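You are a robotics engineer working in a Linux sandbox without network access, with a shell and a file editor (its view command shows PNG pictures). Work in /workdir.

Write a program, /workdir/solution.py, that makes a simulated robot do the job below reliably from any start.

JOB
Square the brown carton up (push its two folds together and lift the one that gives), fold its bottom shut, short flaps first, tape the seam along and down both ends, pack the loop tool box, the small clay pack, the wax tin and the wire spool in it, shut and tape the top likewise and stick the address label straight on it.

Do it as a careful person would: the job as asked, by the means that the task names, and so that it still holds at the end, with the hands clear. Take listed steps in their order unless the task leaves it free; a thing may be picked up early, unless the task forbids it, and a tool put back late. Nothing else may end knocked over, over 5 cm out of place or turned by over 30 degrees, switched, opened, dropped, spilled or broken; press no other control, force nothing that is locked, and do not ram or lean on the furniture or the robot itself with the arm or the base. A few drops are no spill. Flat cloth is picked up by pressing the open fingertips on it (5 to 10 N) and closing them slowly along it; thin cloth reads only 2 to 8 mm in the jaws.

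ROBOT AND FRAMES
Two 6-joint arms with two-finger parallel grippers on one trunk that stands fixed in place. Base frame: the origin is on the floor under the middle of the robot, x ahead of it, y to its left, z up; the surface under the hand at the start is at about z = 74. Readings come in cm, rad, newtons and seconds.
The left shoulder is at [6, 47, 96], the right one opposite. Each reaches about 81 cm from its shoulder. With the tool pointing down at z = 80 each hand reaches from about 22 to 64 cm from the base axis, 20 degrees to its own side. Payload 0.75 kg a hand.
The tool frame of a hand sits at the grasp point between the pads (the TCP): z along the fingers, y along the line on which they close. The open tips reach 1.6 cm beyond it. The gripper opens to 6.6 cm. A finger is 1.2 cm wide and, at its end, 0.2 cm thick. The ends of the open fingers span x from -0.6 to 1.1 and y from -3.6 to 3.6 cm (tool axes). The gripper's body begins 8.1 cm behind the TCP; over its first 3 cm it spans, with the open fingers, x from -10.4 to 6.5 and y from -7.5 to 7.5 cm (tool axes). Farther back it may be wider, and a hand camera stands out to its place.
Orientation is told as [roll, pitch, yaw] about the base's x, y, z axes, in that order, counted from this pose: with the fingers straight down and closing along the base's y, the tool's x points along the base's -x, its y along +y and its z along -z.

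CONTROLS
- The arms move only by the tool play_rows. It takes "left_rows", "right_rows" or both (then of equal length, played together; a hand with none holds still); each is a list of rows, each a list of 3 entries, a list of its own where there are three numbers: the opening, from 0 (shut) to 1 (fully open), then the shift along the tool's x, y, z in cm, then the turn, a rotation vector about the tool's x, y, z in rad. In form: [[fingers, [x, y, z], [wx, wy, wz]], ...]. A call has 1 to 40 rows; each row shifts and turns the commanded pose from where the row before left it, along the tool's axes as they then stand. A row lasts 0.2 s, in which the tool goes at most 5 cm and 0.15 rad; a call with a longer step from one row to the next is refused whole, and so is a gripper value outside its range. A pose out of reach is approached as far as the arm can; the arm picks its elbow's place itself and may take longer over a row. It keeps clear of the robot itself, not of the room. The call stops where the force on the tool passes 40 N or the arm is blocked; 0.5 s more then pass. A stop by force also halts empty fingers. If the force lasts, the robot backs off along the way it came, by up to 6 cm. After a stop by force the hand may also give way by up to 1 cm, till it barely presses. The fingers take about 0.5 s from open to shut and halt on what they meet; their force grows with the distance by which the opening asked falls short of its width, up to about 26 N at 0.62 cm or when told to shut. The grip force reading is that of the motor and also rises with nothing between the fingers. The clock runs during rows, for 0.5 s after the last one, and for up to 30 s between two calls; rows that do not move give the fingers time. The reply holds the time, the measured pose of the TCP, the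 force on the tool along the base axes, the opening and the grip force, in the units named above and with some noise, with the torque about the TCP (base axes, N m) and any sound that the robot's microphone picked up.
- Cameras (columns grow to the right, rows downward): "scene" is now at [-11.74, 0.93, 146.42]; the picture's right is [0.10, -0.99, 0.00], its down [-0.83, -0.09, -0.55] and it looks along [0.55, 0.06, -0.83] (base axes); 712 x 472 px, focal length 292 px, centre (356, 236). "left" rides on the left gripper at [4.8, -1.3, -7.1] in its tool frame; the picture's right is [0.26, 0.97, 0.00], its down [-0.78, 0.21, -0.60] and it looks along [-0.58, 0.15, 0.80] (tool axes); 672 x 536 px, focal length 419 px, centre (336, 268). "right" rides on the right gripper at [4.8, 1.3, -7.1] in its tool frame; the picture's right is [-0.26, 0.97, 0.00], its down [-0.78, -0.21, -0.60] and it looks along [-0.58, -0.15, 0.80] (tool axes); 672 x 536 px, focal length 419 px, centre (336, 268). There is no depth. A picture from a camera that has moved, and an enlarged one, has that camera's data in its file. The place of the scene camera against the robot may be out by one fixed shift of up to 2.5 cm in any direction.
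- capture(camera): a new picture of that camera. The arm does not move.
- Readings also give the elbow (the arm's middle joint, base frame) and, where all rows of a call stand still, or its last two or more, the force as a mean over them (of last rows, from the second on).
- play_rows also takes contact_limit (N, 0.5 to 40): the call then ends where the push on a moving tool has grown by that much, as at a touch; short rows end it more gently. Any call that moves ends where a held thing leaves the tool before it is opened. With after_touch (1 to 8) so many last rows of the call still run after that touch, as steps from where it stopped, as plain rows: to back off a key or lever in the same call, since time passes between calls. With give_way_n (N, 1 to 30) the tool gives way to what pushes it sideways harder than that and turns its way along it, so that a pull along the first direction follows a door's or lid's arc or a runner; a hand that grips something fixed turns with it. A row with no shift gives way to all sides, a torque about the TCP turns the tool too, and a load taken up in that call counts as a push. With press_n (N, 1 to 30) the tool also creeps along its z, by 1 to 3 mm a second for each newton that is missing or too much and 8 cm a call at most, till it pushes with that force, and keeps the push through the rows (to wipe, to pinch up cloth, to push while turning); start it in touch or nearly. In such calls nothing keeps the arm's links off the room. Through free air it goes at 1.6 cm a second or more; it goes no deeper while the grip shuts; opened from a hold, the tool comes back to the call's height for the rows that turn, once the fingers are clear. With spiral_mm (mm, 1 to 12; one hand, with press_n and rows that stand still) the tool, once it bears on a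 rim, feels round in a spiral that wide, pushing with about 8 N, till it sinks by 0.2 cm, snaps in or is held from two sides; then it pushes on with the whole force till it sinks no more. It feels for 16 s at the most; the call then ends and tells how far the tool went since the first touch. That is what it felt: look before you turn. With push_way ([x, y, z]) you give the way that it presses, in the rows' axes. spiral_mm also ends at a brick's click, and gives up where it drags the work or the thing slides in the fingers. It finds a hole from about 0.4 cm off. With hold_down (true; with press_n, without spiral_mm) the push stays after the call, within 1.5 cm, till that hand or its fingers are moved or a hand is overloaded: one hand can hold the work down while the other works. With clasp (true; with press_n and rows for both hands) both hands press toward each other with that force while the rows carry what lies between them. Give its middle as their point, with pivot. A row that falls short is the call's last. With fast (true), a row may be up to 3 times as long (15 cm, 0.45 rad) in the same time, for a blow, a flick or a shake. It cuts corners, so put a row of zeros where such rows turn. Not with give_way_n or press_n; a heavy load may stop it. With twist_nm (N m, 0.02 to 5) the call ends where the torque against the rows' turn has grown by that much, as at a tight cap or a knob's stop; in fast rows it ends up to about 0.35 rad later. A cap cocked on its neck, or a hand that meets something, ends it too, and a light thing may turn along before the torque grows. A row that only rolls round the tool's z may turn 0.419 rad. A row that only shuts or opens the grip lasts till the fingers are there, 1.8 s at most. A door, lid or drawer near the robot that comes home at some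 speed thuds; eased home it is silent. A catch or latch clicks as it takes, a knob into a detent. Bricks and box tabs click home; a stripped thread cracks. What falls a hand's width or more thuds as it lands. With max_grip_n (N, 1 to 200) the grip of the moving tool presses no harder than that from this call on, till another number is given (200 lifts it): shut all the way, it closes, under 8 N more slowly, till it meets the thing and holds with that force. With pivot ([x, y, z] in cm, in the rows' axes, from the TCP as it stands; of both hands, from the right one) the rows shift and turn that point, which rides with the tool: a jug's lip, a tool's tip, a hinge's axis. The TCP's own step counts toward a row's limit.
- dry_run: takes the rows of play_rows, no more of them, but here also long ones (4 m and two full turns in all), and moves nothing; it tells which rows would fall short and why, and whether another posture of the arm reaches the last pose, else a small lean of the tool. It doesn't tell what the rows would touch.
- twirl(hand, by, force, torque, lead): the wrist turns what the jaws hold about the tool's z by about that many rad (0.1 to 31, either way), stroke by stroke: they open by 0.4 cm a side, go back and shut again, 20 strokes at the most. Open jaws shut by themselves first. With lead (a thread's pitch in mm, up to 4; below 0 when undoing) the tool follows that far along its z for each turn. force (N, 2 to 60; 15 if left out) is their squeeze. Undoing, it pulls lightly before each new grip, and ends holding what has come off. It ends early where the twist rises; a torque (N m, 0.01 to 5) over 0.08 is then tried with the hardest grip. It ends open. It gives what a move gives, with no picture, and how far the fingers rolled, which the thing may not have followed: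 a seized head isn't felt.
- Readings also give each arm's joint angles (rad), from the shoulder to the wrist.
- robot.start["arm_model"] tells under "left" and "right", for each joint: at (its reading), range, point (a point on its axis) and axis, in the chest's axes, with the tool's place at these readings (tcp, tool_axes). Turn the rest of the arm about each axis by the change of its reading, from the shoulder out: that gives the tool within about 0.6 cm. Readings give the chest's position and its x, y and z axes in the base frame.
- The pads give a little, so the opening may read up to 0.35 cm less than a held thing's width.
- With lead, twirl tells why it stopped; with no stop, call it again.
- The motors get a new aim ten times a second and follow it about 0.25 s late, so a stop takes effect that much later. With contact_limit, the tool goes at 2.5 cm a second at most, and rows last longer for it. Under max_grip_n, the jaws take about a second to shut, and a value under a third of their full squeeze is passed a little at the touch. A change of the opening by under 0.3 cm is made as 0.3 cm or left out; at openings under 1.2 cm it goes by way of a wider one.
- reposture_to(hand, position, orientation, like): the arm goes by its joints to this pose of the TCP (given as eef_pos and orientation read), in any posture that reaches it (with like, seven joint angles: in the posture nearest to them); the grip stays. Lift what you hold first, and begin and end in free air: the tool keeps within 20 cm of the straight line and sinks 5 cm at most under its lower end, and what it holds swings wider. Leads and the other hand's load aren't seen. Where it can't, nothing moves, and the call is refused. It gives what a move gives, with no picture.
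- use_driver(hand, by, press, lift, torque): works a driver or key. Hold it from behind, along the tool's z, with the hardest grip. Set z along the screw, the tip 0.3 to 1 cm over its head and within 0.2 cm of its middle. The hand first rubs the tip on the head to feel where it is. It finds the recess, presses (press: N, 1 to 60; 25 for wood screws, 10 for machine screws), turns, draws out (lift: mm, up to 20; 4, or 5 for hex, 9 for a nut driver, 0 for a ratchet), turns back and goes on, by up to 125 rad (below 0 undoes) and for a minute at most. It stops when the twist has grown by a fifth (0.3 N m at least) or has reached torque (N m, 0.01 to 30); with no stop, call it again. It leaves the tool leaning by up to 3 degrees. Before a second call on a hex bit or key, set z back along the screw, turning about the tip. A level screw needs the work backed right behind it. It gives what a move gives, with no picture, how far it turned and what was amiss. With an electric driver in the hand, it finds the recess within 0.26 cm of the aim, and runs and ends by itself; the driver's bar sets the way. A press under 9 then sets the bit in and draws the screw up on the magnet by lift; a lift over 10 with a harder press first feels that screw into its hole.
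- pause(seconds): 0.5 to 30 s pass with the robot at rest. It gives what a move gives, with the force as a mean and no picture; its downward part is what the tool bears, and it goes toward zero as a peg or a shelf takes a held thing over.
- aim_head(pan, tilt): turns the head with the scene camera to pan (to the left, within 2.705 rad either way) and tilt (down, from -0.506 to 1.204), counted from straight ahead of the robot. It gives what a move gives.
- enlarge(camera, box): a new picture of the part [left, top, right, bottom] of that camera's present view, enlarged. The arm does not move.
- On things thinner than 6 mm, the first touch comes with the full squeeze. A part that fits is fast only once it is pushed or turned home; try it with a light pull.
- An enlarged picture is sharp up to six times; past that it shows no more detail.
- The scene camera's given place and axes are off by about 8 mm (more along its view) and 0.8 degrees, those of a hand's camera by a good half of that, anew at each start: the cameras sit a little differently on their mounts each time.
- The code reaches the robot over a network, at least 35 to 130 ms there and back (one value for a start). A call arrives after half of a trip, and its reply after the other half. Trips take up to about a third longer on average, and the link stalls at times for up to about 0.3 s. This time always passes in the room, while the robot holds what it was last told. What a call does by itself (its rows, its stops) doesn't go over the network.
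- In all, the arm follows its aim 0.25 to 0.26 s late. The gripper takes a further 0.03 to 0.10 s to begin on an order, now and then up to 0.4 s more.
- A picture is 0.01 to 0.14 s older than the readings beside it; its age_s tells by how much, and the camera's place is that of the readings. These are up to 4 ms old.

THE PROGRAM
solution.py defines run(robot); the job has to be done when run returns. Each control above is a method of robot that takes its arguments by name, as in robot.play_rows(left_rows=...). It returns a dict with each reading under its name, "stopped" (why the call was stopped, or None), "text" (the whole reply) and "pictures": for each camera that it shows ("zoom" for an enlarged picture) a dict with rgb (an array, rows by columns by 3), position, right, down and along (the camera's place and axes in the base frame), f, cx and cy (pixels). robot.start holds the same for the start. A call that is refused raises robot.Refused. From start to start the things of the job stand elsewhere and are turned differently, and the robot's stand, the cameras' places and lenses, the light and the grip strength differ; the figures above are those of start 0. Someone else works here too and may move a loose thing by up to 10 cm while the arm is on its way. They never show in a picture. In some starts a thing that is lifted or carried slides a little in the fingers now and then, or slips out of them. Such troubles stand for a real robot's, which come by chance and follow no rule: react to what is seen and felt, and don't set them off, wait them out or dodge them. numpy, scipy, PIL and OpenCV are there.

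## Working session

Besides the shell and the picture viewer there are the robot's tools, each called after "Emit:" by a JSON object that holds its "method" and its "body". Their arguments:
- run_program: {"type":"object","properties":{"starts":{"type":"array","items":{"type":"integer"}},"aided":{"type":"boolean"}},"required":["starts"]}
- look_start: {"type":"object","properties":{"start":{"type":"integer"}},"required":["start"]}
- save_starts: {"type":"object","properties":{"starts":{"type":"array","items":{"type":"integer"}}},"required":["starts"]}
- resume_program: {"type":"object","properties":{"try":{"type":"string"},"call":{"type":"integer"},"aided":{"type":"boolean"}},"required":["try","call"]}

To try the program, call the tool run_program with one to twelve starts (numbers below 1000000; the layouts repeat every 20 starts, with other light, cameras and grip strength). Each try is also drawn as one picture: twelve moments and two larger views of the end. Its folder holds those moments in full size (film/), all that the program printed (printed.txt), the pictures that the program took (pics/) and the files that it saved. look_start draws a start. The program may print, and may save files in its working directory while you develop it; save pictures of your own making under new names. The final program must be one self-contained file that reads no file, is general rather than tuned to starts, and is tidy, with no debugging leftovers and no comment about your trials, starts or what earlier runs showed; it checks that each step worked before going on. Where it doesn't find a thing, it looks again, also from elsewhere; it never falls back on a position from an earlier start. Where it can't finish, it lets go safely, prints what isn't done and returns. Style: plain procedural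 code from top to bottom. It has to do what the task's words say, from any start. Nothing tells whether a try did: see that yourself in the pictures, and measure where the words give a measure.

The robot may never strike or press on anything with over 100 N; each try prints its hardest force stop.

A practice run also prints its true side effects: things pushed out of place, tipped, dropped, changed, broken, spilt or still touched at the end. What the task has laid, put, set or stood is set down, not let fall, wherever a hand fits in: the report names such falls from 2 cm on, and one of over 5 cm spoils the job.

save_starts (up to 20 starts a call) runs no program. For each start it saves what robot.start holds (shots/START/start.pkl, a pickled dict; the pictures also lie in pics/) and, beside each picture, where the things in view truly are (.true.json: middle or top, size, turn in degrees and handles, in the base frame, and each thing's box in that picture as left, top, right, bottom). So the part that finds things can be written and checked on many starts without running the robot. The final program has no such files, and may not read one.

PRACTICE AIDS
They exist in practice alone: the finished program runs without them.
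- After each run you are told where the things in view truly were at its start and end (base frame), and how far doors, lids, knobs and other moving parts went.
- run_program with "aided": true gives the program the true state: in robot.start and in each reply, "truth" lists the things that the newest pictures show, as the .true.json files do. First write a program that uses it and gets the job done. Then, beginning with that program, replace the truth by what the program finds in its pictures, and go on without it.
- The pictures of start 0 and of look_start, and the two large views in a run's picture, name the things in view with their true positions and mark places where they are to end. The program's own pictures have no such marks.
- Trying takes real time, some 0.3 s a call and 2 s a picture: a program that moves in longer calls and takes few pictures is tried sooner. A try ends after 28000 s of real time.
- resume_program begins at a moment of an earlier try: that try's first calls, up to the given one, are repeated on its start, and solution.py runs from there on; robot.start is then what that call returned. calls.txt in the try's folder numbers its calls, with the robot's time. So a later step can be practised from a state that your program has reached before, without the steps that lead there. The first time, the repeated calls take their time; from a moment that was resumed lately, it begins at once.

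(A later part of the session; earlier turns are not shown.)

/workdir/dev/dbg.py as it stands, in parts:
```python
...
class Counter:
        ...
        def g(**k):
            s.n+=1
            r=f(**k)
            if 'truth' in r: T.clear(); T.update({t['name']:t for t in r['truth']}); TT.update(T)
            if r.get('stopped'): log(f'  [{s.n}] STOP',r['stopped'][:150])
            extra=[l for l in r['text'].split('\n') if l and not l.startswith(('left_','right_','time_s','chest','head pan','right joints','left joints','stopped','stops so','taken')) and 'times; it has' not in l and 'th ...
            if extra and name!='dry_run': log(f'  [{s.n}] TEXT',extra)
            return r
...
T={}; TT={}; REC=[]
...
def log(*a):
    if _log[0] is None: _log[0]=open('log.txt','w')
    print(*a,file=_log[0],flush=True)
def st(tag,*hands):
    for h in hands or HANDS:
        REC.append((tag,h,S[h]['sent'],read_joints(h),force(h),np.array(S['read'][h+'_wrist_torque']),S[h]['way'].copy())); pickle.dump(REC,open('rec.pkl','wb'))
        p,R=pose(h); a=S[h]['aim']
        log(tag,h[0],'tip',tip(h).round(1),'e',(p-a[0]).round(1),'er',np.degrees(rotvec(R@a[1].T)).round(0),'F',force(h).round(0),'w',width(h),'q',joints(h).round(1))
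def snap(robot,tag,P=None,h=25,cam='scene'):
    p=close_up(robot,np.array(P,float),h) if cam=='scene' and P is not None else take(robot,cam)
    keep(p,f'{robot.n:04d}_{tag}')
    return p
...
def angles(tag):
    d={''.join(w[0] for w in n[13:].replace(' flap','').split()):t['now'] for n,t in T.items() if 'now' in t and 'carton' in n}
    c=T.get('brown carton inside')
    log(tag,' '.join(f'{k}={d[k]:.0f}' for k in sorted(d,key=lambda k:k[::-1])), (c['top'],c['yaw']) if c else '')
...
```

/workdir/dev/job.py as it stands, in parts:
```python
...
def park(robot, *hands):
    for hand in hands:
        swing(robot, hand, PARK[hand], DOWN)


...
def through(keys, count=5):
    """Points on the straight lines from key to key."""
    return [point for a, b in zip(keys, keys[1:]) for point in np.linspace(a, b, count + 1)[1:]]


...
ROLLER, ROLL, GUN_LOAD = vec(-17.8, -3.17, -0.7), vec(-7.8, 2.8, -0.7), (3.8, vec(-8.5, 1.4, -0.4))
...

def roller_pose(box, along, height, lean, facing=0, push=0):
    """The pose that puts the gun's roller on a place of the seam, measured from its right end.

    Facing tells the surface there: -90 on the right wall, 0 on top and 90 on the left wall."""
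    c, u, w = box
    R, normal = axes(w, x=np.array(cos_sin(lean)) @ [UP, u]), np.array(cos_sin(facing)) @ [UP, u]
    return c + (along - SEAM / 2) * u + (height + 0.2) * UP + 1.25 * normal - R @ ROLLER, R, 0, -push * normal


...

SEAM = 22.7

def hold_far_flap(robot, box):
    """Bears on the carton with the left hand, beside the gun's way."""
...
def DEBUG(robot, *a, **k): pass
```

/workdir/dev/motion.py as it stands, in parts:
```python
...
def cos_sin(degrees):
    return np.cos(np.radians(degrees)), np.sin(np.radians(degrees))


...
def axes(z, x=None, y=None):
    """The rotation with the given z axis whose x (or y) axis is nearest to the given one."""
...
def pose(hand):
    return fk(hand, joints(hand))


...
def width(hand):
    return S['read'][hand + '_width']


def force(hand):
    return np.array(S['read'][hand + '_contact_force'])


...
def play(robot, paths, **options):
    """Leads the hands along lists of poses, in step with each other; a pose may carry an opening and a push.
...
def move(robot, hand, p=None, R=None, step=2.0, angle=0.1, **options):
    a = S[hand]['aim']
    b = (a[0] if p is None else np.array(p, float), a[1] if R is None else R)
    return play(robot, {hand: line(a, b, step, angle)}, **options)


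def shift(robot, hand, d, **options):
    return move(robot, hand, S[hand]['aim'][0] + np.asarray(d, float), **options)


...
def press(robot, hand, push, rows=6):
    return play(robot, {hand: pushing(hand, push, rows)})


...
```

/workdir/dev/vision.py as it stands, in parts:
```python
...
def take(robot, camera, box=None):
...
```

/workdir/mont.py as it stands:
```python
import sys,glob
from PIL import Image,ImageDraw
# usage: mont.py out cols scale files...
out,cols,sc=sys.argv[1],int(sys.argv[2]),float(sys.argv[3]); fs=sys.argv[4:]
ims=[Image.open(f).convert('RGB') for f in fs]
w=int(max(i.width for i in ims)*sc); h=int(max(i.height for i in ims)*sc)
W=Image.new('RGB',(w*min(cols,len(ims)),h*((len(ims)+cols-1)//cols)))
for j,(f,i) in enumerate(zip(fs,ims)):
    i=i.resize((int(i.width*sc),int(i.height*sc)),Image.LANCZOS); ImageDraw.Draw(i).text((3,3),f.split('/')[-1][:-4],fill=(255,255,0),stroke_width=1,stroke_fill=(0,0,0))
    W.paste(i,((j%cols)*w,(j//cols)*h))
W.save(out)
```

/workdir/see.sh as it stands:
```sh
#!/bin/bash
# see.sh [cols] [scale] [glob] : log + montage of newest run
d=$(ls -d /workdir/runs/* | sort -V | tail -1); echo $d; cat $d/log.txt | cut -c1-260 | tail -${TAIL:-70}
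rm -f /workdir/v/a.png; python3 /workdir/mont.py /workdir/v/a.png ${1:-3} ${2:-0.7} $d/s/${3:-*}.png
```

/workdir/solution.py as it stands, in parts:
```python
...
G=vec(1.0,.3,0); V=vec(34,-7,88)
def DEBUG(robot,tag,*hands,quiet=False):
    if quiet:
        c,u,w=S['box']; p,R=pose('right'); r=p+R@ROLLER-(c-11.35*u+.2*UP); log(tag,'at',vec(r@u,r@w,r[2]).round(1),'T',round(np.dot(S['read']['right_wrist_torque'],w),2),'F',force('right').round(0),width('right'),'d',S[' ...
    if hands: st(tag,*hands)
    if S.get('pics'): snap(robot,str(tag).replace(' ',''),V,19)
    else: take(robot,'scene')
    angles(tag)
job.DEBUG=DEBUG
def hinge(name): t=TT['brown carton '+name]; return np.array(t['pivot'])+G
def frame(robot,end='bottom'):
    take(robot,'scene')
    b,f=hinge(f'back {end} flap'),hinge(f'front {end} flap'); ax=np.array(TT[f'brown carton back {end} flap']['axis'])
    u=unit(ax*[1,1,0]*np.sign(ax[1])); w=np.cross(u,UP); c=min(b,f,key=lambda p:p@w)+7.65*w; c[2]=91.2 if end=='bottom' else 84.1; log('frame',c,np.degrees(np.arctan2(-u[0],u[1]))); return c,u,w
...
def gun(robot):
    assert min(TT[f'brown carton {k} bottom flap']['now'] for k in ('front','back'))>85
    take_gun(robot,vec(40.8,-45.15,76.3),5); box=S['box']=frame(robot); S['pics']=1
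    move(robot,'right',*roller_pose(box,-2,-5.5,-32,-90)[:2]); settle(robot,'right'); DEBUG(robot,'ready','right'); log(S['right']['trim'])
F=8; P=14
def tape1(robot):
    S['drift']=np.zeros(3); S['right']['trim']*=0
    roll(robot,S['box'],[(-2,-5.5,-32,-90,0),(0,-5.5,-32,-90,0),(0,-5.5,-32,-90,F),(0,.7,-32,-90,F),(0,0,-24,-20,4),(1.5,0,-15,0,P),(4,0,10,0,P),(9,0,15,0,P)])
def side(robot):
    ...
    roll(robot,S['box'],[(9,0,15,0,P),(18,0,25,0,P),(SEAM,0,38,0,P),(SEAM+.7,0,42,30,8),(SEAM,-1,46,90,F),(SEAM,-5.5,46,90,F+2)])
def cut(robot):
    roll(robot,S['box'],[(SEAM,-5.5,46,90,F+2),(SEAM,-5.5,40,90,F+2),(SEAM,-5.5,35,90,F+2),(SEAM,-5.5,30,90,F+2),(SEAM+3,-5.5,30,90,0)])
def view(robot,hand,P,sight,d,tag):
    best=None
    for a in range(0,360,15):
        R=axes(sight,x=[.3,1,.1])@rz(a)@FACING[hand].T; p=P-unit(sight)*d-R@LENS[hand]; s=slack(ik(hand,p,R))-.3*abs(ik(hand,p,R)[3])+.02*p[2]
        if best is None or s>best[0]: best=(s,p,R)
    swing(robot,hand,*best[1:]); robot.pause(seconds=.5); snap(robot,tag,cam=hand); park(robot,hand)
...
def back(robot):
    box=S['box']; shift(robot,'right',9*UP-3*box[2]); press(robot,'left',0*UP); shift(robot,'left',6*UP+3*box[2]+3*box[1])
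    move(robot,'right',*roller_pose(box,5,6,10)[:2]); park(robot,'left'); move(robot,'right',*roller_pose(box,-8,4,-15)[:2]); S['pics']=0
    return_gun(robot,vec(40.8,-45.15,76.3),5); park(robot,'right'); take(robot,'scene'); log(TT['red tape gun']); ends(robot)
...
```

```bash
cd /workdir && TAIL=100 ./see.sh 2 1 | sed 's/  */ /g' | cut -c1-225
```

```text
/workdir/runs/069_start6
 [320] STOP stopped in row 5 (right hand): the arm was blocked; the commanded pose is now the measured one
 [323] STOP stopped in row 5 (right hand): the arm was blocked; the commanded pose is now the measured one
 [325] STOP stopped in row 4 (right hand): the arm was blocked; the commanded pose is now the measured one
 [327] TEXT ['heard: thud']
{'name': 'red tape gun', 'centre': [45.0, -42.6, 76.9], 'size': [30.7, 12.5, 5.8], 'yaw': 6.0, 'tilt': 0, 'foot_top_z': [74.0, 79.8], 'handles': [[35.9, -45.4, 76.9]]}
frame [ 37.76 -64.87 91.2 ] -15.708637829015748
 [340] TEXT ['left hand out of reach, approached as far as the arm can: row 25 (row 25: the arm is stretched; short by 1.3 cm and 0.017 rad)']
== done back call 344 t 534.6
```

View /workdir/v/a.png

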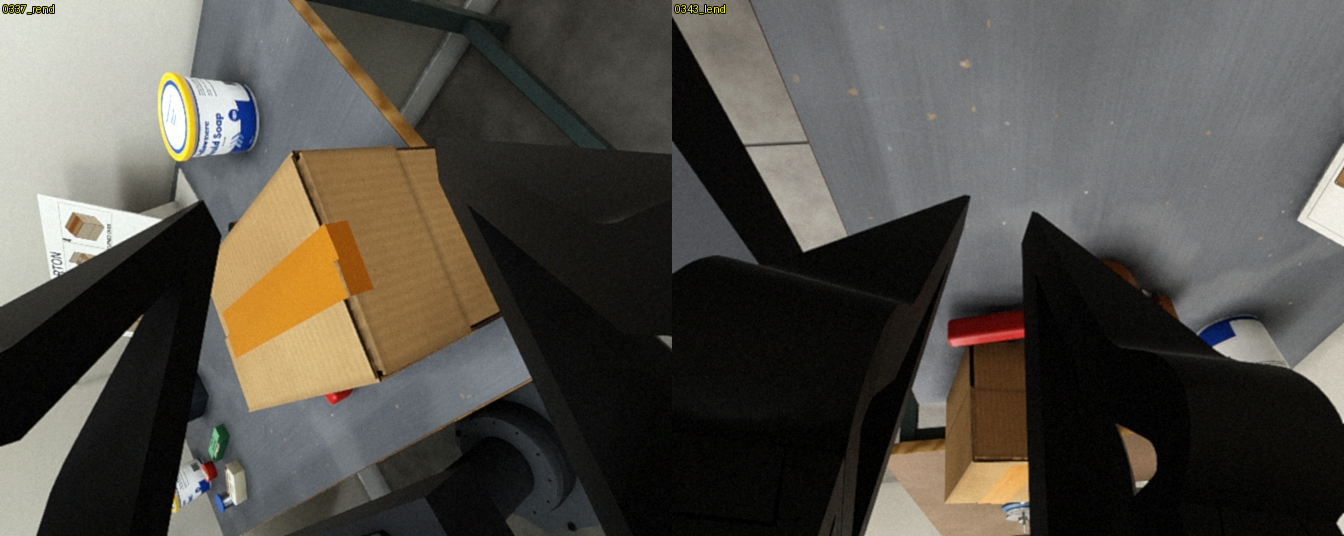

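```bash
cd /workdir && python3 - <<'E'
s=open('dev/job.py').read()
a=s.index('def roller_pose'); b=s.index('SEAM = 22.7')
s=s[:a]+'''def roller_pose(box, along, height, lean, facing=0, push=0, twist=0):
    """The pose that puts the gun's roller on a place of the seam, measured from its right end.

    Facing tells the surface there: -90 on the right wall, 0 on top and 90 on the left wall.
    Twist is the angle by which the hand is turned ahead of the gun."""
    c, u, w = box
    R, normal = axes(w, x=np.array(cos_sin(lean)) @ [UP, u]), np.array(cos_sin(facing)) @ [UP, u]
    return c + (along - SEAM / 2) * u + (height + 0.2) * UP + 1.25 * normal - R @ ROLLER, R @ rz(twist), 0, -push * normal


def pried():
    """The angle by which the gun's handle has levered the jaws open."""
    return np.clip(35 * (width('right') - S['handle'] - 0.03), 0, 25)


def roll_on(robot, box, keys):
    """Leads the roller through keys, offset along the surface by what the soft arm has been straying."""
    normal = np.array(cos_sin(keys[-1][3])) @ [UP, box[1]]
    S['drift'] -= normal * (normal @ S['drift'])
    play(robot, {'right': [(p + S['drift'], *rest) for p, *rest in (roller_pose(box, *key) for key in keys)]})


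def roll(robot, box, keys):
    """Rolls the gun from key to key in short pieces, steering by the readings."""
    for a, b in zip(keys, keys[1:]):
        pieces = int(np.ceil((np.abs(np.subtract(b, a)) / vec(2.5, 2, 12, 45, 20)).max()))
        for part in np.split(np.array(through([a, b], 5 * pieces)), pieces):
            roll_on(robot, box, [(*key, pried()) for key in part])
            (p, R), (q, Q) = roller_pose(box, *part[-1])[:2], pose('right')
            S['drift'] = np.clip(S['drift'] + 0.7 * (p + R @ ROLLER - q - Q @ rz(-pried()) @ ROLLER), -2.5, 2.5)
            DEBUG(robot, part[-1].round(1), 'right', quiet=True)
        DEBUG(robot, b)


'''+s[b:]
open('dev/job.py','w').write(s)
s=open('solution.py').read()
s=s.replace("r=p+R@ROLLER-(c-11.35*u+.2*UP); log(tag,'at'","r=p+R@rz(-pried()*S.get('sg',1))@ROLLER-(c-11.35*u+.2*UP); log(tag,'at'")
a=s.index('F=8; P=14'); b=s.index('def view(')
s=s[:a]+'''P=14
def Q(robot,tag): DEBUG(robot,tag,quiet=True); DEBUG(robot,tag)
def tape1(robot):
    S['drift']=np.zeros(3); S['right']['trim']*=0; S['handle']=width('right'); box=S['box']
    roll(robot,box,[(-2,-5.5,-32,-90,0),(-1,-4.5,-32,-90,0),(-.3,-4.5,-32,-90,0)])
    roll_on(robot,box,through([(-.3,-4.5,-32,-90,0,0),(0,-4.2,-32,-90,6,7)],4)+through([(0,-4.2,-32,-90,6,7),(0,1.2,-32,-90,6,18)],11)); Q(robot,'wall')
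    roll(robot,box,[(0,0,-32,0,0),(1.5,0,-25,0,0),(2,0,-15,0,P),(4,0,5,0,P),(9,0,10,0,P)])
def side(robot):
    box=S['box']; press(robot,'left',0*UP); shift(robot,'left',4*UP+5*box[1]); hold_far_flap(robot,box); DEBUG(robot,'side','left')
def tape2(robot):
    box=S['box']
    roll(robot,box,[(9,0,10,0,P),(20,0,15,0,P),(SEAM-.3,0,25,0,P),(SEAM+.3,0,45,45,5),(SEAM,-.5,52,90,2)]); S['sg']=-1
    roll_on(robot,box,through([(SEAM,-.5,52,90,2,pried()),(SEAM,-1,52,90,6,-7)],4)+through([(SEAM,-1,52,90,6,-7),(SEAM,-6.5,52,90,6,-18)],11)); Q(robot,'wall')
def cut(robot):
    box=S['box']
    for a,b in ((52,45),(45,38),(38,31)):
        roll_on(robot,box,through([(SEAM,-6.5,a,90,6,-18),(SEAM,-6.5,b,90,6,-18)],4)); Q(robot,b)
    for a,b in ((0,1.5),(1.5,3),(3,5)):
        roll_on(robot,box,through([(SEAM+a,-6.5,31,90,0,-10),(SEAM+b,-6.5,31,90,0,-10)],3)); Q(robot,b)
'''+s[b:]
s=s.replace("shift(robot,'right',9*UP-3*box[2]); press(robot,'left',0*UP); shift(robot,'left',6*UP+3*box[2]+3*box[1])","press(robot,'left',0*UP); shift(robot,'left',14*UP+box[2]); shift(robot,'left',6*UP+14*box[1]); park(robot,'left'); assert not shift(robot,'right',11*UP)")
s=s.replace("move(robot,'right',*roller_pose(box,5,6,10)[:2]); park(robot,'left');","move(robot,'right',*roller_pose(box,5,6,10)[:2]);")
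s=s.replace("def tape1(robot):\n","def tape1(robot):\n    S['pics']=0\n").replace("def cut(robot):\n","def cut(robot):\n    S['pics']=1\n")
open('solution.py','w').write(s)
E
echo "067_start6 gun" > resume.txt
```

```text
(no output)
```

Emit:
{"method": "resume_program", "body": {"try": "067_start6", "call": 262, "aided": true}}

```text
start 6: the program ran to its end; ended at 512 s after 73 calls; force stops 2, the hardest at 40 N; side effects: none; picture: runs/070_start6/film.png
truly, at the start (base frame, cm): brown carton middle [43.0, -10.7, 74.2], turned -80.0 degrees; loop tool box middle [42.2, 18.3, 75.2], turned 100.0 degrees; brown carton inside top [38.9, -11.4, 81.8], turned -80.0 degrees; small clay pack middle [31.9, 14.1, 75.6], turned -54.0 degrees; wax tin middle [39.5, 36.2, 75.3], turned -137.0 degrees; wire spool middle [30.4, 30.6, 75.7], turned 36.0 degrees; address label middle [55.0, 20.1, 81.5], turned -83.0 degrees; brown carton left bottom flap middle [34.3, -8.7, 74.8], turned to 0.0 degrees (shut 90.0, open 0.0); lid middle [41.0, 47.5, 84.6], turned -90.0 degrees; brown carton front bottom flap middle [34.5, -12.2, 74.2], turned to 0.0 degrees (shut 90.0, open 0.0); brown carton left wall middle [42.4, -7.2, 74.8], turned to 2.0 degrees (shut 90.0, open 0.0); brown carton left top flap middle [50.5, -5.8, 74.8], turned to 0.0 degrees (shut 90.0, open 0.0); brown carton front top flap middle [51.5, -9.2, 74.2], turned to 0.0 degrees (shut 90.0, open 0.0); shellac tub middle [41.0, 47.5, 79.4], turned -90.0 degrees; brown carton back bottom flap middle [37.1, -27.0, 75.1], turned to 0.0 degrees (shut 90.0, open 0.0); brown carton back wall middle [45.6, -25.5, 75.1], turned to 178.0 degrees (shut 90.0, open 0.0)
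truly, at the end (base frame, cm): brown carton middle [22.5, 17.5, 86.4], turned -89.0 degrees; loop tool box middle [42.7, 18.5, 75.2], turned 95.0 degrees; brown carton inside top [30.2, 17.6, 90.6], turned -89.0 degrees; small clay pack middle [30.8, 32.2, 75.6], turned 0.0 degrees; wax tin middle [39.5, 36.2, 75.3], turned -137.0 degrees; wire spool middle [30.0, 36.8, 75.7], turned 27.0 degrees; address label middle [55.0, 20.1, 81.5], turned -83.0 degrees; lid middle [41.0, 47.5, 84.6], turned -90.0 degrees; lid middle [41.0, -67.0, 84.6], turned -90.0 degrees; brown carton left wall middle [30.1, 28.9, 86.4], turned to 91.1 degrees (shut 90.0, open 0.0); brown carton left bottom flap middle [30.2, 25.2, 90.2], turned to 99.0 degrees (shut 90.0, open 0.0); shellac tub middle [41.0, 47.5, 79.4], turned -90.0 degrees; clay slip tub middle [41.0, -67.0, 79.4], turned -90.0 degrees; brown carton front bottom flap middle [25.6, 17.5, 93.5], turned to 53.4 degrees (shut 90.0, open 0.0); brown carton left top flap middle [30.1, 28.8, 78.2], turned to 1.4 degrees (shut 90.0, open 0.0); brown carton back bottom flap middle [34.8, 17.9, 93.5], turned to 53.3 degrees (shut 90.0, open 0.0)
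truly, parts that move: brown carton left bottom flap turns from 90 (shut) to 0 (open) degrees: 0 at the start, 0 to 99.6 on the way, 99 at the end; brown carton front bottom flap turns from 90 (shut) to 0 (open) degrees: 0 at the start, 0 to 90.6 on the way, 53.4 at the end; brown carton left wall turns from 90 (shut) to 0 (open) degrees: 2 at the start, 2 to 92.4 on the way, 91.1 at the end; brown carton left top flap turns from 90 (shut) to 0 (open) degrees: 0 at the start, 0 to 1.4 on the way, 1.4 at the end; brown carton front top flap turns from 90 (shut) to 0 (open) degrees: 0 at the start, -0.5 to 1.3 on the way, -0.1 at the end; brown carton back bottom flap turns from 90 (shut) to 0 (open) degrees: 0 at the start, 0 to 90.5 on the way, 53.3 at the end; brown carton back wall turns from 90 (shut) to 0 (open) degrees: 178 at the start, 87.6 to 178 on the way, 88.9 at the end; brown carton right bottom flap turns from 90 (shut) to 0 (open) degrees: 96.8 at the start, 96.5 to 96.9 on the way, 96.5 at the end
```

```bash
cd /workdir && TAIL=100 ./see.sh 4 0.55 | sed 's/  */ /g; s/ bb=.*(\[/ ([/' | cut -c1-125
```

```text
/workdir/runs/070_start6
[ -1. -4.5 -32. -90. 0. ] at [-2. 0.1 -4.4] T -0.07 F [ 1. -1. -11.] 2.18 d [-0. -0.2 -0.1] 2.8
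(-1, -4.5, -32, -90, 0) ([32.7, -10.2, 90.6], -81.0)
[ -0.3 -4.5 -32. -90. 0. ] at [-1.9 0.4 -4.4] T -0.41 F [-4. -7. -1.] 2.19 d [-0.3 0.2 -0.1] 2.8
(-0.3, -4.5, -32, -90, 0) ([32.7, -10.2, 90.6], -81.0)
 [267] TEXT ['heard: rip, rip']
wall at [-1.9 -0.4 0.1] T -1.01 F [ 0. -6. -10.] 2.77 d [-0.3 -0. -0.1] 2.7
wall ([32.7, -10.1, 90.7], -81.0)
[ 1.5 0. -25. 0. 0. ] at [-2.2 0.4 -0.1] T -1.95 F [ -2. -18. -4.] 2.89 d [-1. 2.4 1. ] 2.6
(1.5, 0, -25, 0, 0) ([32.9, -10.0, 90.7], -80.0)
 [271] TEXT ['heard: rip']
[ 2. 0. -15. 0. 14.] at [-0.3 -0.6 -1.2] T -1.67 F [ 1. -15. -6.] 3.32 d [-0.8 2.5 1.7] 2.5
(2, 0, -15, 0, 14) ([33.0, -9.8, 90.6], -80.0)
[ 3. 0. -5. 0. 14.] at [ 0.1 -0.5 -0.8] T -2.35 F [ 0. -19. -6.] 3.33 d [-0.8 2.5 1.5] 2.4
[ 4. 0. 5. 0. 14.] at [-0.9 -0.8 -1.1] T -1.02 F [ -1. -13. -4.] 2.99 d [-0.8 2.5 1.7] 2.2
(4, 0, 5, 0, 14) ([33.0, -9.6, 90.6], -80.0)
[ 6.5 0. 7.5 0. 14. ] at [ 1.6 -0.7 -1.5] T -1.0 F [ -0. -12. -4.] 2.98 d [-0.9 2.5 1.9] 2.1
[ 9. 0. 10. 0. 14.] at [ 4.1 -0.5 -1.8] T -0.99 F [ 1. -14. -3.] 2.96 d [-1.1 2.5 2.1] 2.0
(9, 0, 10, 0, 14) ([32.4, -4.6, 90.6], -80.0)
== done tape1 call 278 t 416.9
side l tip [38.7 -1.6 94.5] e [0.8 0. 2.5] er [-2. -2. 1.] F [ 3. -1. 2.] w 1.62 q [0.7 0.8 0.8 0.8 1.5 1.4]
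side ([31.4, 5.0, 90.8], -82.0)
== done side call 285 t 427.5
 [286] TEXT ['heard: snap']
[11.2 0. 11. 0. 14. ] at [ 9.5 -0.9 -2.4] T 0.24 F [ 1. -8. -4.] 2.18 d [-0.6 2.5 2.5] 1.9
[13.4 0. 12. 0. 14. ] at [11.7 -0.3 -2.9] T 0.19 F [-1. -6. -3.] 2.18 d [-0.6 2.5 2.5] 1.8
[15.6 0. 13. 0. 14. ] at [13.6 -0.1 -3.2] T 0.08 F [-1. -8. -4.] 2.18 d [-0.7 2.5 2.5] 1.7
[17.8 0. 14. 0. 14. ] at [15.9 -0.3 -3.6] T 0.13 F [-1. -9. -3.] 2.18 d [-0.8 2.5 2.5] 1.6
[20. 0. 15. 0. 14.] at [18.2 -0.2 -4.2] T 0.07 F [-1. -9. -2.] 2.18 d [-0.8 2.5 2.5] 1.5
(20, 0, 15, 0, 14) bb=55 fb=53 lb=100 rb=97 ft=-0 rt=0 bw=89 lw=91 rw=91 
[22.4 0. 25. 0. 14. ] at [20.6 -0.2 -4.5] T 0.08 F [ -1. -10. -2.] 2.18 d [-0.8 2.5 2.5] 1.2
(22.4, 0, 25, 0, 14) ([31.8, 13.9, 90.6], -91.0)
[22.7 0. 35. 22.5 9.5] at [19.6 0.4 -4.2] T 0.21 F [ -2. -10. -2.] 2.18 d [-1.3 2.5 2.5] 1.1
[23. 0. 45. 45. 5.] at [19.2 0.3 -2.9] T 0.17 F [ -0. -12. -2.] 2.18 d [-1.6 2.5 2.5] 1.0
(23.0, 0, 45, 45, 5) ([31.6, 16.2, 91.1], -91.0)
[22.7 -0.5 52. 90. 2. ] at [19.5 -0.1 -0.7] T 0.13 F [ -1. -13. -1.] 2.18 d [-1.7 2.5 2.5] 0.8
(22.7, -0.5, 52, 90, 2) ([31.4, 15.5, 90.6], -92.0)
wall at [16.6 0.4 0.2] T 0.93 F [ 2. 11. 16.] 2.18 d [-1.2 -0.2 2.5] 0.9
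wall ([31.7, 15.4, 90.6], -92.0)
== done tape2 call 300 t 447.0
45 at [15.6 0. -0.8] T 0.38 F [ 1. 13. 2.] 2.18 d [-1.2 -0.2 2.5] 1.0
45 bb=62 fb=52 lb=99 rb=97 ft=-0 rt=0 bw=88 lw=92 rw=92 
38 at [14.7 0. -2.4] T 0.33 F [ 0. 11. -3.] 2.18 d [-1.2 -0.2 2.5] 1.2
38 bb=64 fb=54 lb=99 rb=97 ft=-0 rt=0 bw=88 lw=92 rw=92 
31 at [13.8 0. -3.7] T 0.29 F [ 1. 10. -7.] 2.18 d [-1.2 -0.2 2.5] 1.3
31 bb=53 fb=53 lb=99 rb=96 ft=-0 rt=0 bw=90 lw=90 rw=90 
1.5 at [18.3 -0.3 -5.6] T 0.23 F [ -0. -11. -2.] 2.18 d [-1.2 -0.2 2.5] 1.2
1.5 bb=54 fb=53 lb=99 rb=96 ft=-0 rt=0 bw=88 lw=92 rw=92 
3 at [19.7 -0. -5.9] T 0.12 F [ -1. -12. -1.] 2.18 d [-1.2 -0.2 2.5] 1.1
3 ([30.8, 16.6, 90.6], -93.0)
5 at [21.4 0. -5.9] T 0.14 F [ -0. -13. -2.] 2.18 d [-1.2 -0.2 2.5] 0.9
5 bb=60 fb=53 lb=99 rb=96 ft=-0 rt=0 bw=88 lw=92 rw=92 
== done cut call 312 t 456.1
 [318] STOP stopped in row 3 (right hand): the force on the tool passed its limit at 40 N (the readings are from after the st
 [319] STOP stopped in row 4 (right hand): the force on the tool passed its limit at 40 N (the readings are from after the st
{'name': 'red tape gun', 'centre': [45.2, -42.9, 76.9], 'size': [30.7, 12.5, 5.8], 'yaw': 8.0, 'tilt': 0, 'foot_top_z': [74.0
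frame [31.15 17.88 91.2 ] 0.5729386976834859
== done back call 335 t 511.8
```

View /workdir/v/a.png

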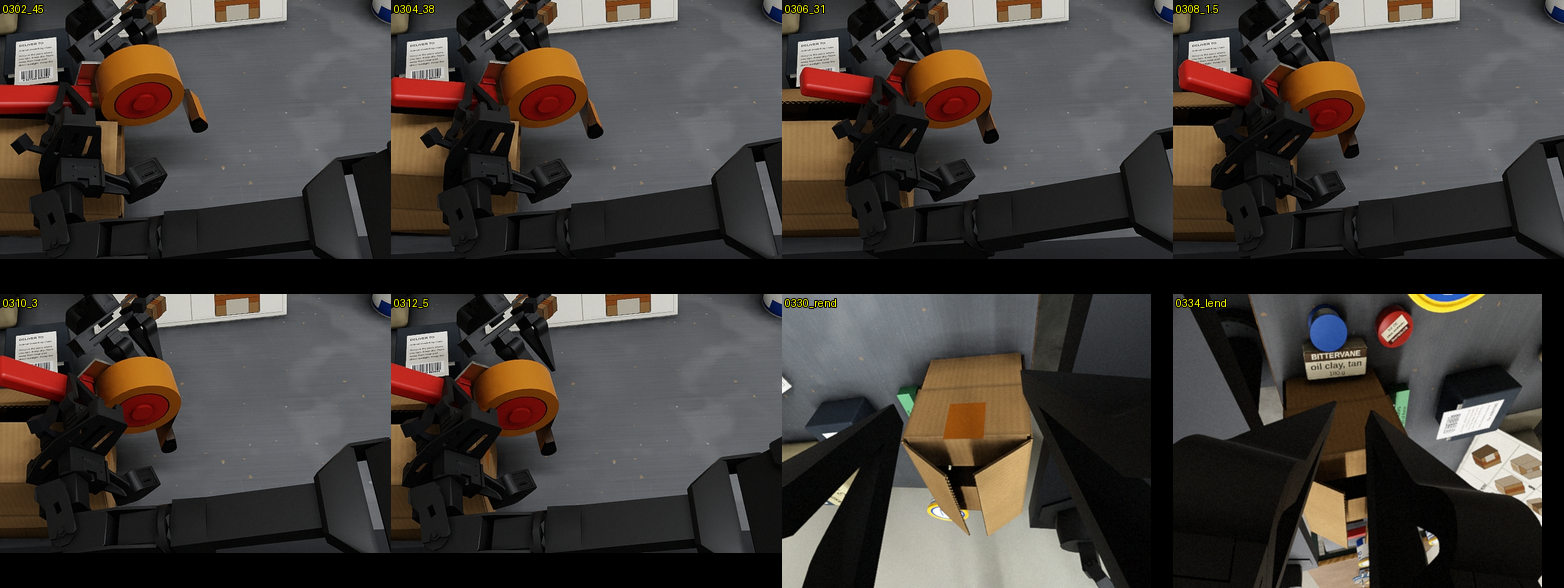

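```bash
cd /workdir && python3 - <<'E'
s=open('solution.py').read()
a=s.index('def DEBUG'); b=s.index('job.DEBUG=DEBUG')
s=s[:a]+'''def DEBUG(robot,tag,*hands,quiet=False):
    if quiet:
        c,u,w=S['box']; p,R=pose('right'); O=c-11.35*u+.2*UP; r=p+R@rz(-pried()*S.get('sg',1))@ROLLER-O
        take(robot,'scene'); g=TT['red tape gun']; C,Hd=np.array(g['centre'])+G,np.array(g['handles'][0])+G
        d=R.T@(Hd-C); ang=np.degrees(np.arctan2(d[1],d[0])-np.arctan2(-1.85,9.29)); t=C+R@rz(ang)@(vec(-17.8,-3.17,0)-vec(-3.77,1.83,0))-O
        log(tag,'at',vec(r@u,r@w,r[2]).round(1),'true',vec(t@u,t@w,t[2]).round(1),'pry',round(-ang),round(pried()),'C',(R.T@(C-p)).round(1),'T',round(np.dot(S['read']['right_wrist_torque'],w),2),'Fz',force('right')[2],'d',S['drift'].round(1)); return
    if hands: st(tag,*hands)
    if S.get('pics'): snap(robot,str(tag).replace(' ',''),V,19)
    c=TT['brown carton inside']
    if S.get('was')!=(c['top'],c['yaw']): angles(tag)
    S['was']=(c['top'],c['yaw'])
'''+s[b:]
s=s.replace("(0,1.2,-32,-90,6,18)],11)); Q(robot,'wall')","(0,0,-32,-90,6,15)],9)+through([(0,0,-32,-90,6,15),(0,3,-32,-90,3,15)],5)); Q(robot,'wall')")
s=s.replace("[(0,0,-32,0,0),(1.5,0,-25,0,0),(2,0,-15,0,P),","[(0,1.5,-32,0,0),(1.5,1.5,-20,0,0),(1.5,0,-15,0,P),")
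s=s.replace("def side(robot):\n","def side(robot):\n    assert abs(TT['brown carton inside']['top'][1]+10.2)<1\n")
open('solution.py','w').write(s)
E
```

```text
(no output)
```

Emit:
{"method": "resume_program", "body": {"try": "067_start6", "call": 262, "aided": true}}

```text
start 6: the program ran to its end; ended at 536 s after 90 calls; force stops 2, the hardest at 46 N; side effects: kit tub was pushed out of place; kit carton is still touched; picture: runs/071_start6/film.png
truly, at the start (base frame, cm): brown carton middle [43.0, -10.7, 74.2], turned -80.0 degrees; loop tool box middle [42.2, 18.3, 75.2], turned 100.0 degrees; brown carton inside top [38.9, -11.4, 81.8], turned -80.0 degrees; small clay pack middle [31.9, 14.1, 75.6], turned -54.0 degrees; wax tin middle [39.5, 36.2, 75.3], turned -137.0 degrees; wire spool middle [30.4, 30.6, 75.7], turned 36.0 degrees; address label middle [55.0, 20.1, 81.5], turned -83.0 degrees; brown carton left bottom flap middle [34.3, -8.7, 74.8], turned to 0.0 degrees (shut 90.0, open 0.0); lid middle [41.0, 47.5, 84.6], turned -90.0 degrees; brown carton front bottom flap middle [34.5, -12.2, 74.2], turned to 0.0 degrees (shut 90.0, open 0.0); brown carton left wall middle [42.4, -7.2, 74.8], turned to 2.0 degrees (shut 90.0, open 0.0); brown carton left top flap middle [50.5, -5.8, 74.8], turned to 0.0 degrees (shut 90.0, open 0.0); brown carton front top flap middle [51.5, -9.2, 74.2], turned to 0.0 degrees (shut 90.0, open 0.0); shellac tub middle [41.0, 47.5, 79.4], turned -90.0 degrees; brown carton back bottom flap middle [37.1, -27.0, 75.1], turned to 0.0 degrees (shut 90.0, open 0.0); brown carton back wall middle [45.6, -25.5, 75.1], turned to 178.0 degrees (shut 90.0, open 0.0)
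truly, at the end (base frame, cm): brown carton middle [18.0, -58.5, 86.0], turned -87.0 degrees; loop tool box middle [42.2, 18.4, 75.2], turned 100.0 degrees; brown carton inside top [25.6, -58.2, 90.4], turned -87.0 degrees; small clay pack middle [32.0, 16.1, 75.6], turned -51.0 degrees; wax tin middle [39.5, 36.2, 75.3], turned -137.0 degrees; wire spool middle [30.4, 30.6, 75.7], turned 36.0 degrees; address label middle [55.0, 20.1, 81.5], turned -83.0 degrees; brown carton front bottom flap middle [21.7, -58.3, 90.9], turned to 90.4 degrees (shut 90.0, open 0.0); brown carton back bottom flap middle [29.5, -58.6, 91.1], turned to 90.4 degrees (shut 90.0, open 0.0); brown carton left bottom flap middle [25.1, -51.0, 90.0], turned to 99.4 degrees (shut 90.0, open 0.0); brown carton right bottom flap middle [26.1, -65.8, 90.2], turned to 96.5 degrees (shut 90.0, open 0.0); brown carton left wall middle [25.2, -47.3, 86.2], turned to 87.7 degrees (shut 90.0, open 0.0); brown carton back wall middle [33.4, -58.4, 86.4], turned to 92.3 degrees (shut 90.0, open 0.0); brown carton right wall middle [26.2, -69.6, 86.2], turned to 87.7 degrees (shut 90.0, open 0.0); lid middle [41.0, 47.5, 84.6], turned -90.0 degrees; brown carton left top flap middle [25.4, -47.3, 78.0], turned to 0.7 degrees (shut 90.0, open 0.0)
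truly, parts that move: brown carton left bottom flap turns from 90 (shut) to 0 (open) degrees: 0 at the start, 0 to 99.6 on the way, 99.4 at the end; brown carton front bottom flap turns from 90 (shut) to 0 (open) degrees: 0 at the start, 0 to 90.6 on the way, 90.4 at the end; brown carton left wall turns from 90 (shut) to 0 (open) degrees: 2 at the start, 2 to 87.7 on the way, 87.7 at the end; brown carton left top flap turns from 90 (shut) to 0 (open) degrees: 0 at the start, 0 to 0.8 on the way, 0.7 at the end; brown carton front top flap turns from 90 (shut) to 0 (open) degrees: 0 at the start, 0 to 1.4 on the way, 1.4 at the end; brown carton back bottom flap turns from 90 (shut) to 0 (open) degrees: 0 at the start, 0 to 90.5 on the way, 90.4 at the end; brown carton back wall turns from 90 (shut) to 0 (open) degrees: 178 at the start, 92.3 to 178 on the way, 92.3 at the end; brown carton right bottom flap turns from 90 (shut) to 0 (open) degrees: 96.8 at the start, 96.5 to 96.8 on the way, 96.5 at the end
```

```bash
cd /workdir && TAIL=100 ./see.sh 4 0.55 | sed 's/  */ /g; s/ bb=.*(\[/ ([/' | cut -c1-145
```

```text
/workdir/runs/071_start6
[ -1. -4.5 -32. -90. 0. ] at [-2. 0.1 -4.4] true [-1.5 0.5 -4.3] pry -1 0 C [-4. 1.5 -0.2] T -0.07 Fz -11.4 d [-0. -0.2 -0.1]
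(-1, -4.5, -32, -90, 0) ([32.7, -10.2, 90.6], -81.0)
[ -0.3 -4.5 -32. -90. 0. ] at [-1.9 0.4 -4.4] true [-1.5 0.9 -4.5] pry 0 0 C [-4.1 1.6 -0.2] T -0.41 Fz -0.8 d [-0.4 0.2 -0.1]
 [267] TEXT ['heard: rip, rip']
wall at [ 2.3 -0.4 6.8] true [3.2 0.3 6.3] pry 0 0 C [-4.8 1.6 -0. ] T -0.17 Fz -9.4 d [-0.3 -0.1 -0.1]
wall ([32.7, -10.1, 90.6], -81.0)
[ 1.5 1.5 -20. 0. 0. ] at [ 1.7 -0.5 3.1] true [2.3 0.2 2.3] pry 0 0 C [-4.8 1.7 -0. ] T -0.01 Fz -3.9 d [ 0. -0.1 -0.2]
 [271] TEXT ['heard: rip']
[ 1.5 0. -15. 0. 14. ] at [1.2 0.2 1.5] true [3.1 0.7 1.4] pry -4 1 C [-4.8 1.3 -0.2] T 0.72 Fz 5.3 d [-0.1 0. -0.2]
 [273] TEXT ['heard: rip']
[ 2.8 0. -5. 0. 14. ] at [ 2.9 -0.1 1.7] true [4.9 0.5 1.4] pry -5 1 C [-4.8 1.2 -0.1] T 0.53 Fz 5.6 d [-0. -0.1 -0.3]
[ 4. 0. 5. 0. 14.] at [4. 0.2 2. ] true [5.9 0.7 1.3] pry -5 1 C [-4.9 1.2 -0.2] T 0.25 Fz 7.8 d [-0.2 -0.1 -0.5]
 [277] TEXT ['heard: rip']
[ 6.5 0. 7.5 0. 14. ] at [6.5 0.2 2.1] true [7. 0.7 1.3] pry -1 0 C [-4.7 1.5 -0.1] T -0.02 Fz 9.1 d [-0.3 -0.1 -0.6]
 [279] TEXT ['heard: rip']
[ 9. 0. 10. 0. 14.] at [8.6 0.2 2.1] true [9.1 0.8 1.3] pry -1 0 C [-4.7 1.5 -0.2] T -0.18 Fz 10.2 d [-0.5 0.1 -0.6]
== done tape1 call 280 t 417.6
side l tip [37.8 -1.9 91.8] e [-0.1 -0.3 -0.2] er [-0. -0. 0.] F [ 5. -4. 15.] w 1.62 q [0.7 0.9 0.8 0.8 1.5 1.4]
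== done side call 289 t 431.6
 [290] TEXT ['heard: rip']
[11.2 0. 11. 0. 14. ] at [11.1 0. 2.1] true [11.4 0.6 1.3] pry -1 0 C [-4.6 1.6 -0.1] T -0.24 Fz 10.0 d [-0.5 0.2 -0.6]
 [292] TEXT ['heard: rip']
[13.4 0. 12. 0. 14. ] at [13.6 -0.2 2.1] true [13.8 0.4 1.3] pry -1 0 C [-4.6 1.6 -0.1] T -0.34 Fz 10.1 d [-0.3 0.1 -0.6]
 [294] TEXT ['heard: rip']
[15.6 0. 13. 0. 14. ] at [15.3 -0. 2.1] true [15.5 0.6 1.3] pry -1 0 C [-4.6 1.6 -0.1] T -0.31 Fz 7.8 d [-0.4 0.3 -0.6]
 [296] TEXT ['heard: rip']
[17.8 0. 14. 0. 14. ] at [17.8 -0.1 2.1] true [17.9 0.4 1.3] pry 0 0 C [-4.6 1.6 -0.2] T -0.35 Fz 7.7 d [-0.3 0.3 -0.6]
 [298] TEXT ['heard: rip']
[20. 0. 15. 0. 14.] at [20.1 0.1 2.2] true [20. 0.8 1.3] pry 0 0 C [-4.7 1.7 -0.1] T -0.47 Fz 9.5 d [-0.4 0.2 -0.6]
 [300] TEXT ['heard: rip']
[22.4 0. 25. 0. 14. ] at [22.4 -0.3 1.8] true [21.6 0.4 1.2] pry 2 0 C [-4.4 1.8 -0. ] T -0.66 Fz 6.8 d [-0.2 0.3 -0.4]
[22.7 0. 35. 22.5 9.5] at [23.1 0.2 1.5] true [22. 0.8 1.2] pry 3 0 C [-4.4 1.8 -0.1] T -0.26 Fz 1.0 d [-0.3 0.4 -0.4]
[23. 0. 45. 45. 5.] at [24.1 0.2 0.9] true [24.1 0.8 0. ] pry -1 0 C [-4.5 1.4 -0.1] T 0.26 Fz -5.2 d [-0.4 0.2 -0.4]
[22.7 -0.5 52. 90. 2. ] at [24. 0. 0.4] true [23.9 0.7 -0.5] pry -1 0 C [-4.5 1.5 -0. ] T 0.47 Fz -3.3 d [-0.4 -0.1 -1.1]
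 [308] TEXT ['the left forearm leant on something, up to 5 N', 'heard: rip']
wall at [22.2 0.3 -4.9] true [22.5 1.2 -6.7] pry -13 9 C [-5. 0.3 0.1] T 1.0 Fz -2.0 d [-0.4 -0.1 -1.1]
wall ([33.4, -11.6, 90.6], -77.0)
== done tape2 call 309 t 451.4
45 at [21.9 0. -5.7] true [22.4 0.9 -7.3] pry -14 9 C [-4.9 0.5 0.1] T 0.93 Fz -7.4 d [-0.4 -0.1 -1.1]
38 at [21.7 0. -5.9] true [22.3 0.9 -7.4] pry -14 9 C [-4.9 0.5 0.1] T 0.92 Fz -7.5 d [-0.4 -0.1 -1.1]
38 ([33.4, -11.7, 90.6], -77.0)
31 at [21.5 0.1 -5.7] true [22.3 0.9 -7.1] pry -14 9 C [-4.8 0.5 0.1] T 0.63 Fz -4.7 d [-0.4 -0.1 -1.1]
31 ([33.6, -12.3, 90.6], -76.0)
1.5 at [25.7 -0. -6.6] true [26.6 0.8 -7.9] pry -13 9 C [-4.9 0.5 0.1] T 0.23 Fz -3.3 d [-0.4 -0.1 -1.1]
3 at [27. -0.1 -6.5] true [28.1 0.7 -7.9] pry -13 8 C [-4.9 0.5 0.1] T 0.21 Fz -3.3 d [-0.4 -0.1 -1.1]
5 at [28.9 -0.1 -6.4] true [29.8 0.8 -7.7] pry -12 8 C [-5. 0.5 0.1] T 0.25 Fz -3.9 d [-0.4 -0.1 -1.1]
== done cut call 327 t 461.4
 [330] TEXT ['heard: snap']
 [333] STOP stopped in row 3 (right hand): the force on the tool passed its limit at 46 N (the readings are from after the stop); the commanded p
 [334] STOP stopped in row 4 (right hand): the force on the tool passed its limit at 44 N (the readings are from after the stop); the commanded p
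 [335] STOP stopped in row 4 (right hand): the arm was blocked; the commanded pose is now the measured one
{'name': 'red tape gun', 'centre': [46.3, -40.3, 76.9], 'size': [30.7, 12.5, 5.8], 'yaw': 29.0, 'tilt': 0, 'foot_top_z': [74.0, 79.8], 'handles':
frame [ 26.54 -57.82 91.2 ] 2.8624052261117474
== done back call 352 t 535.6
```

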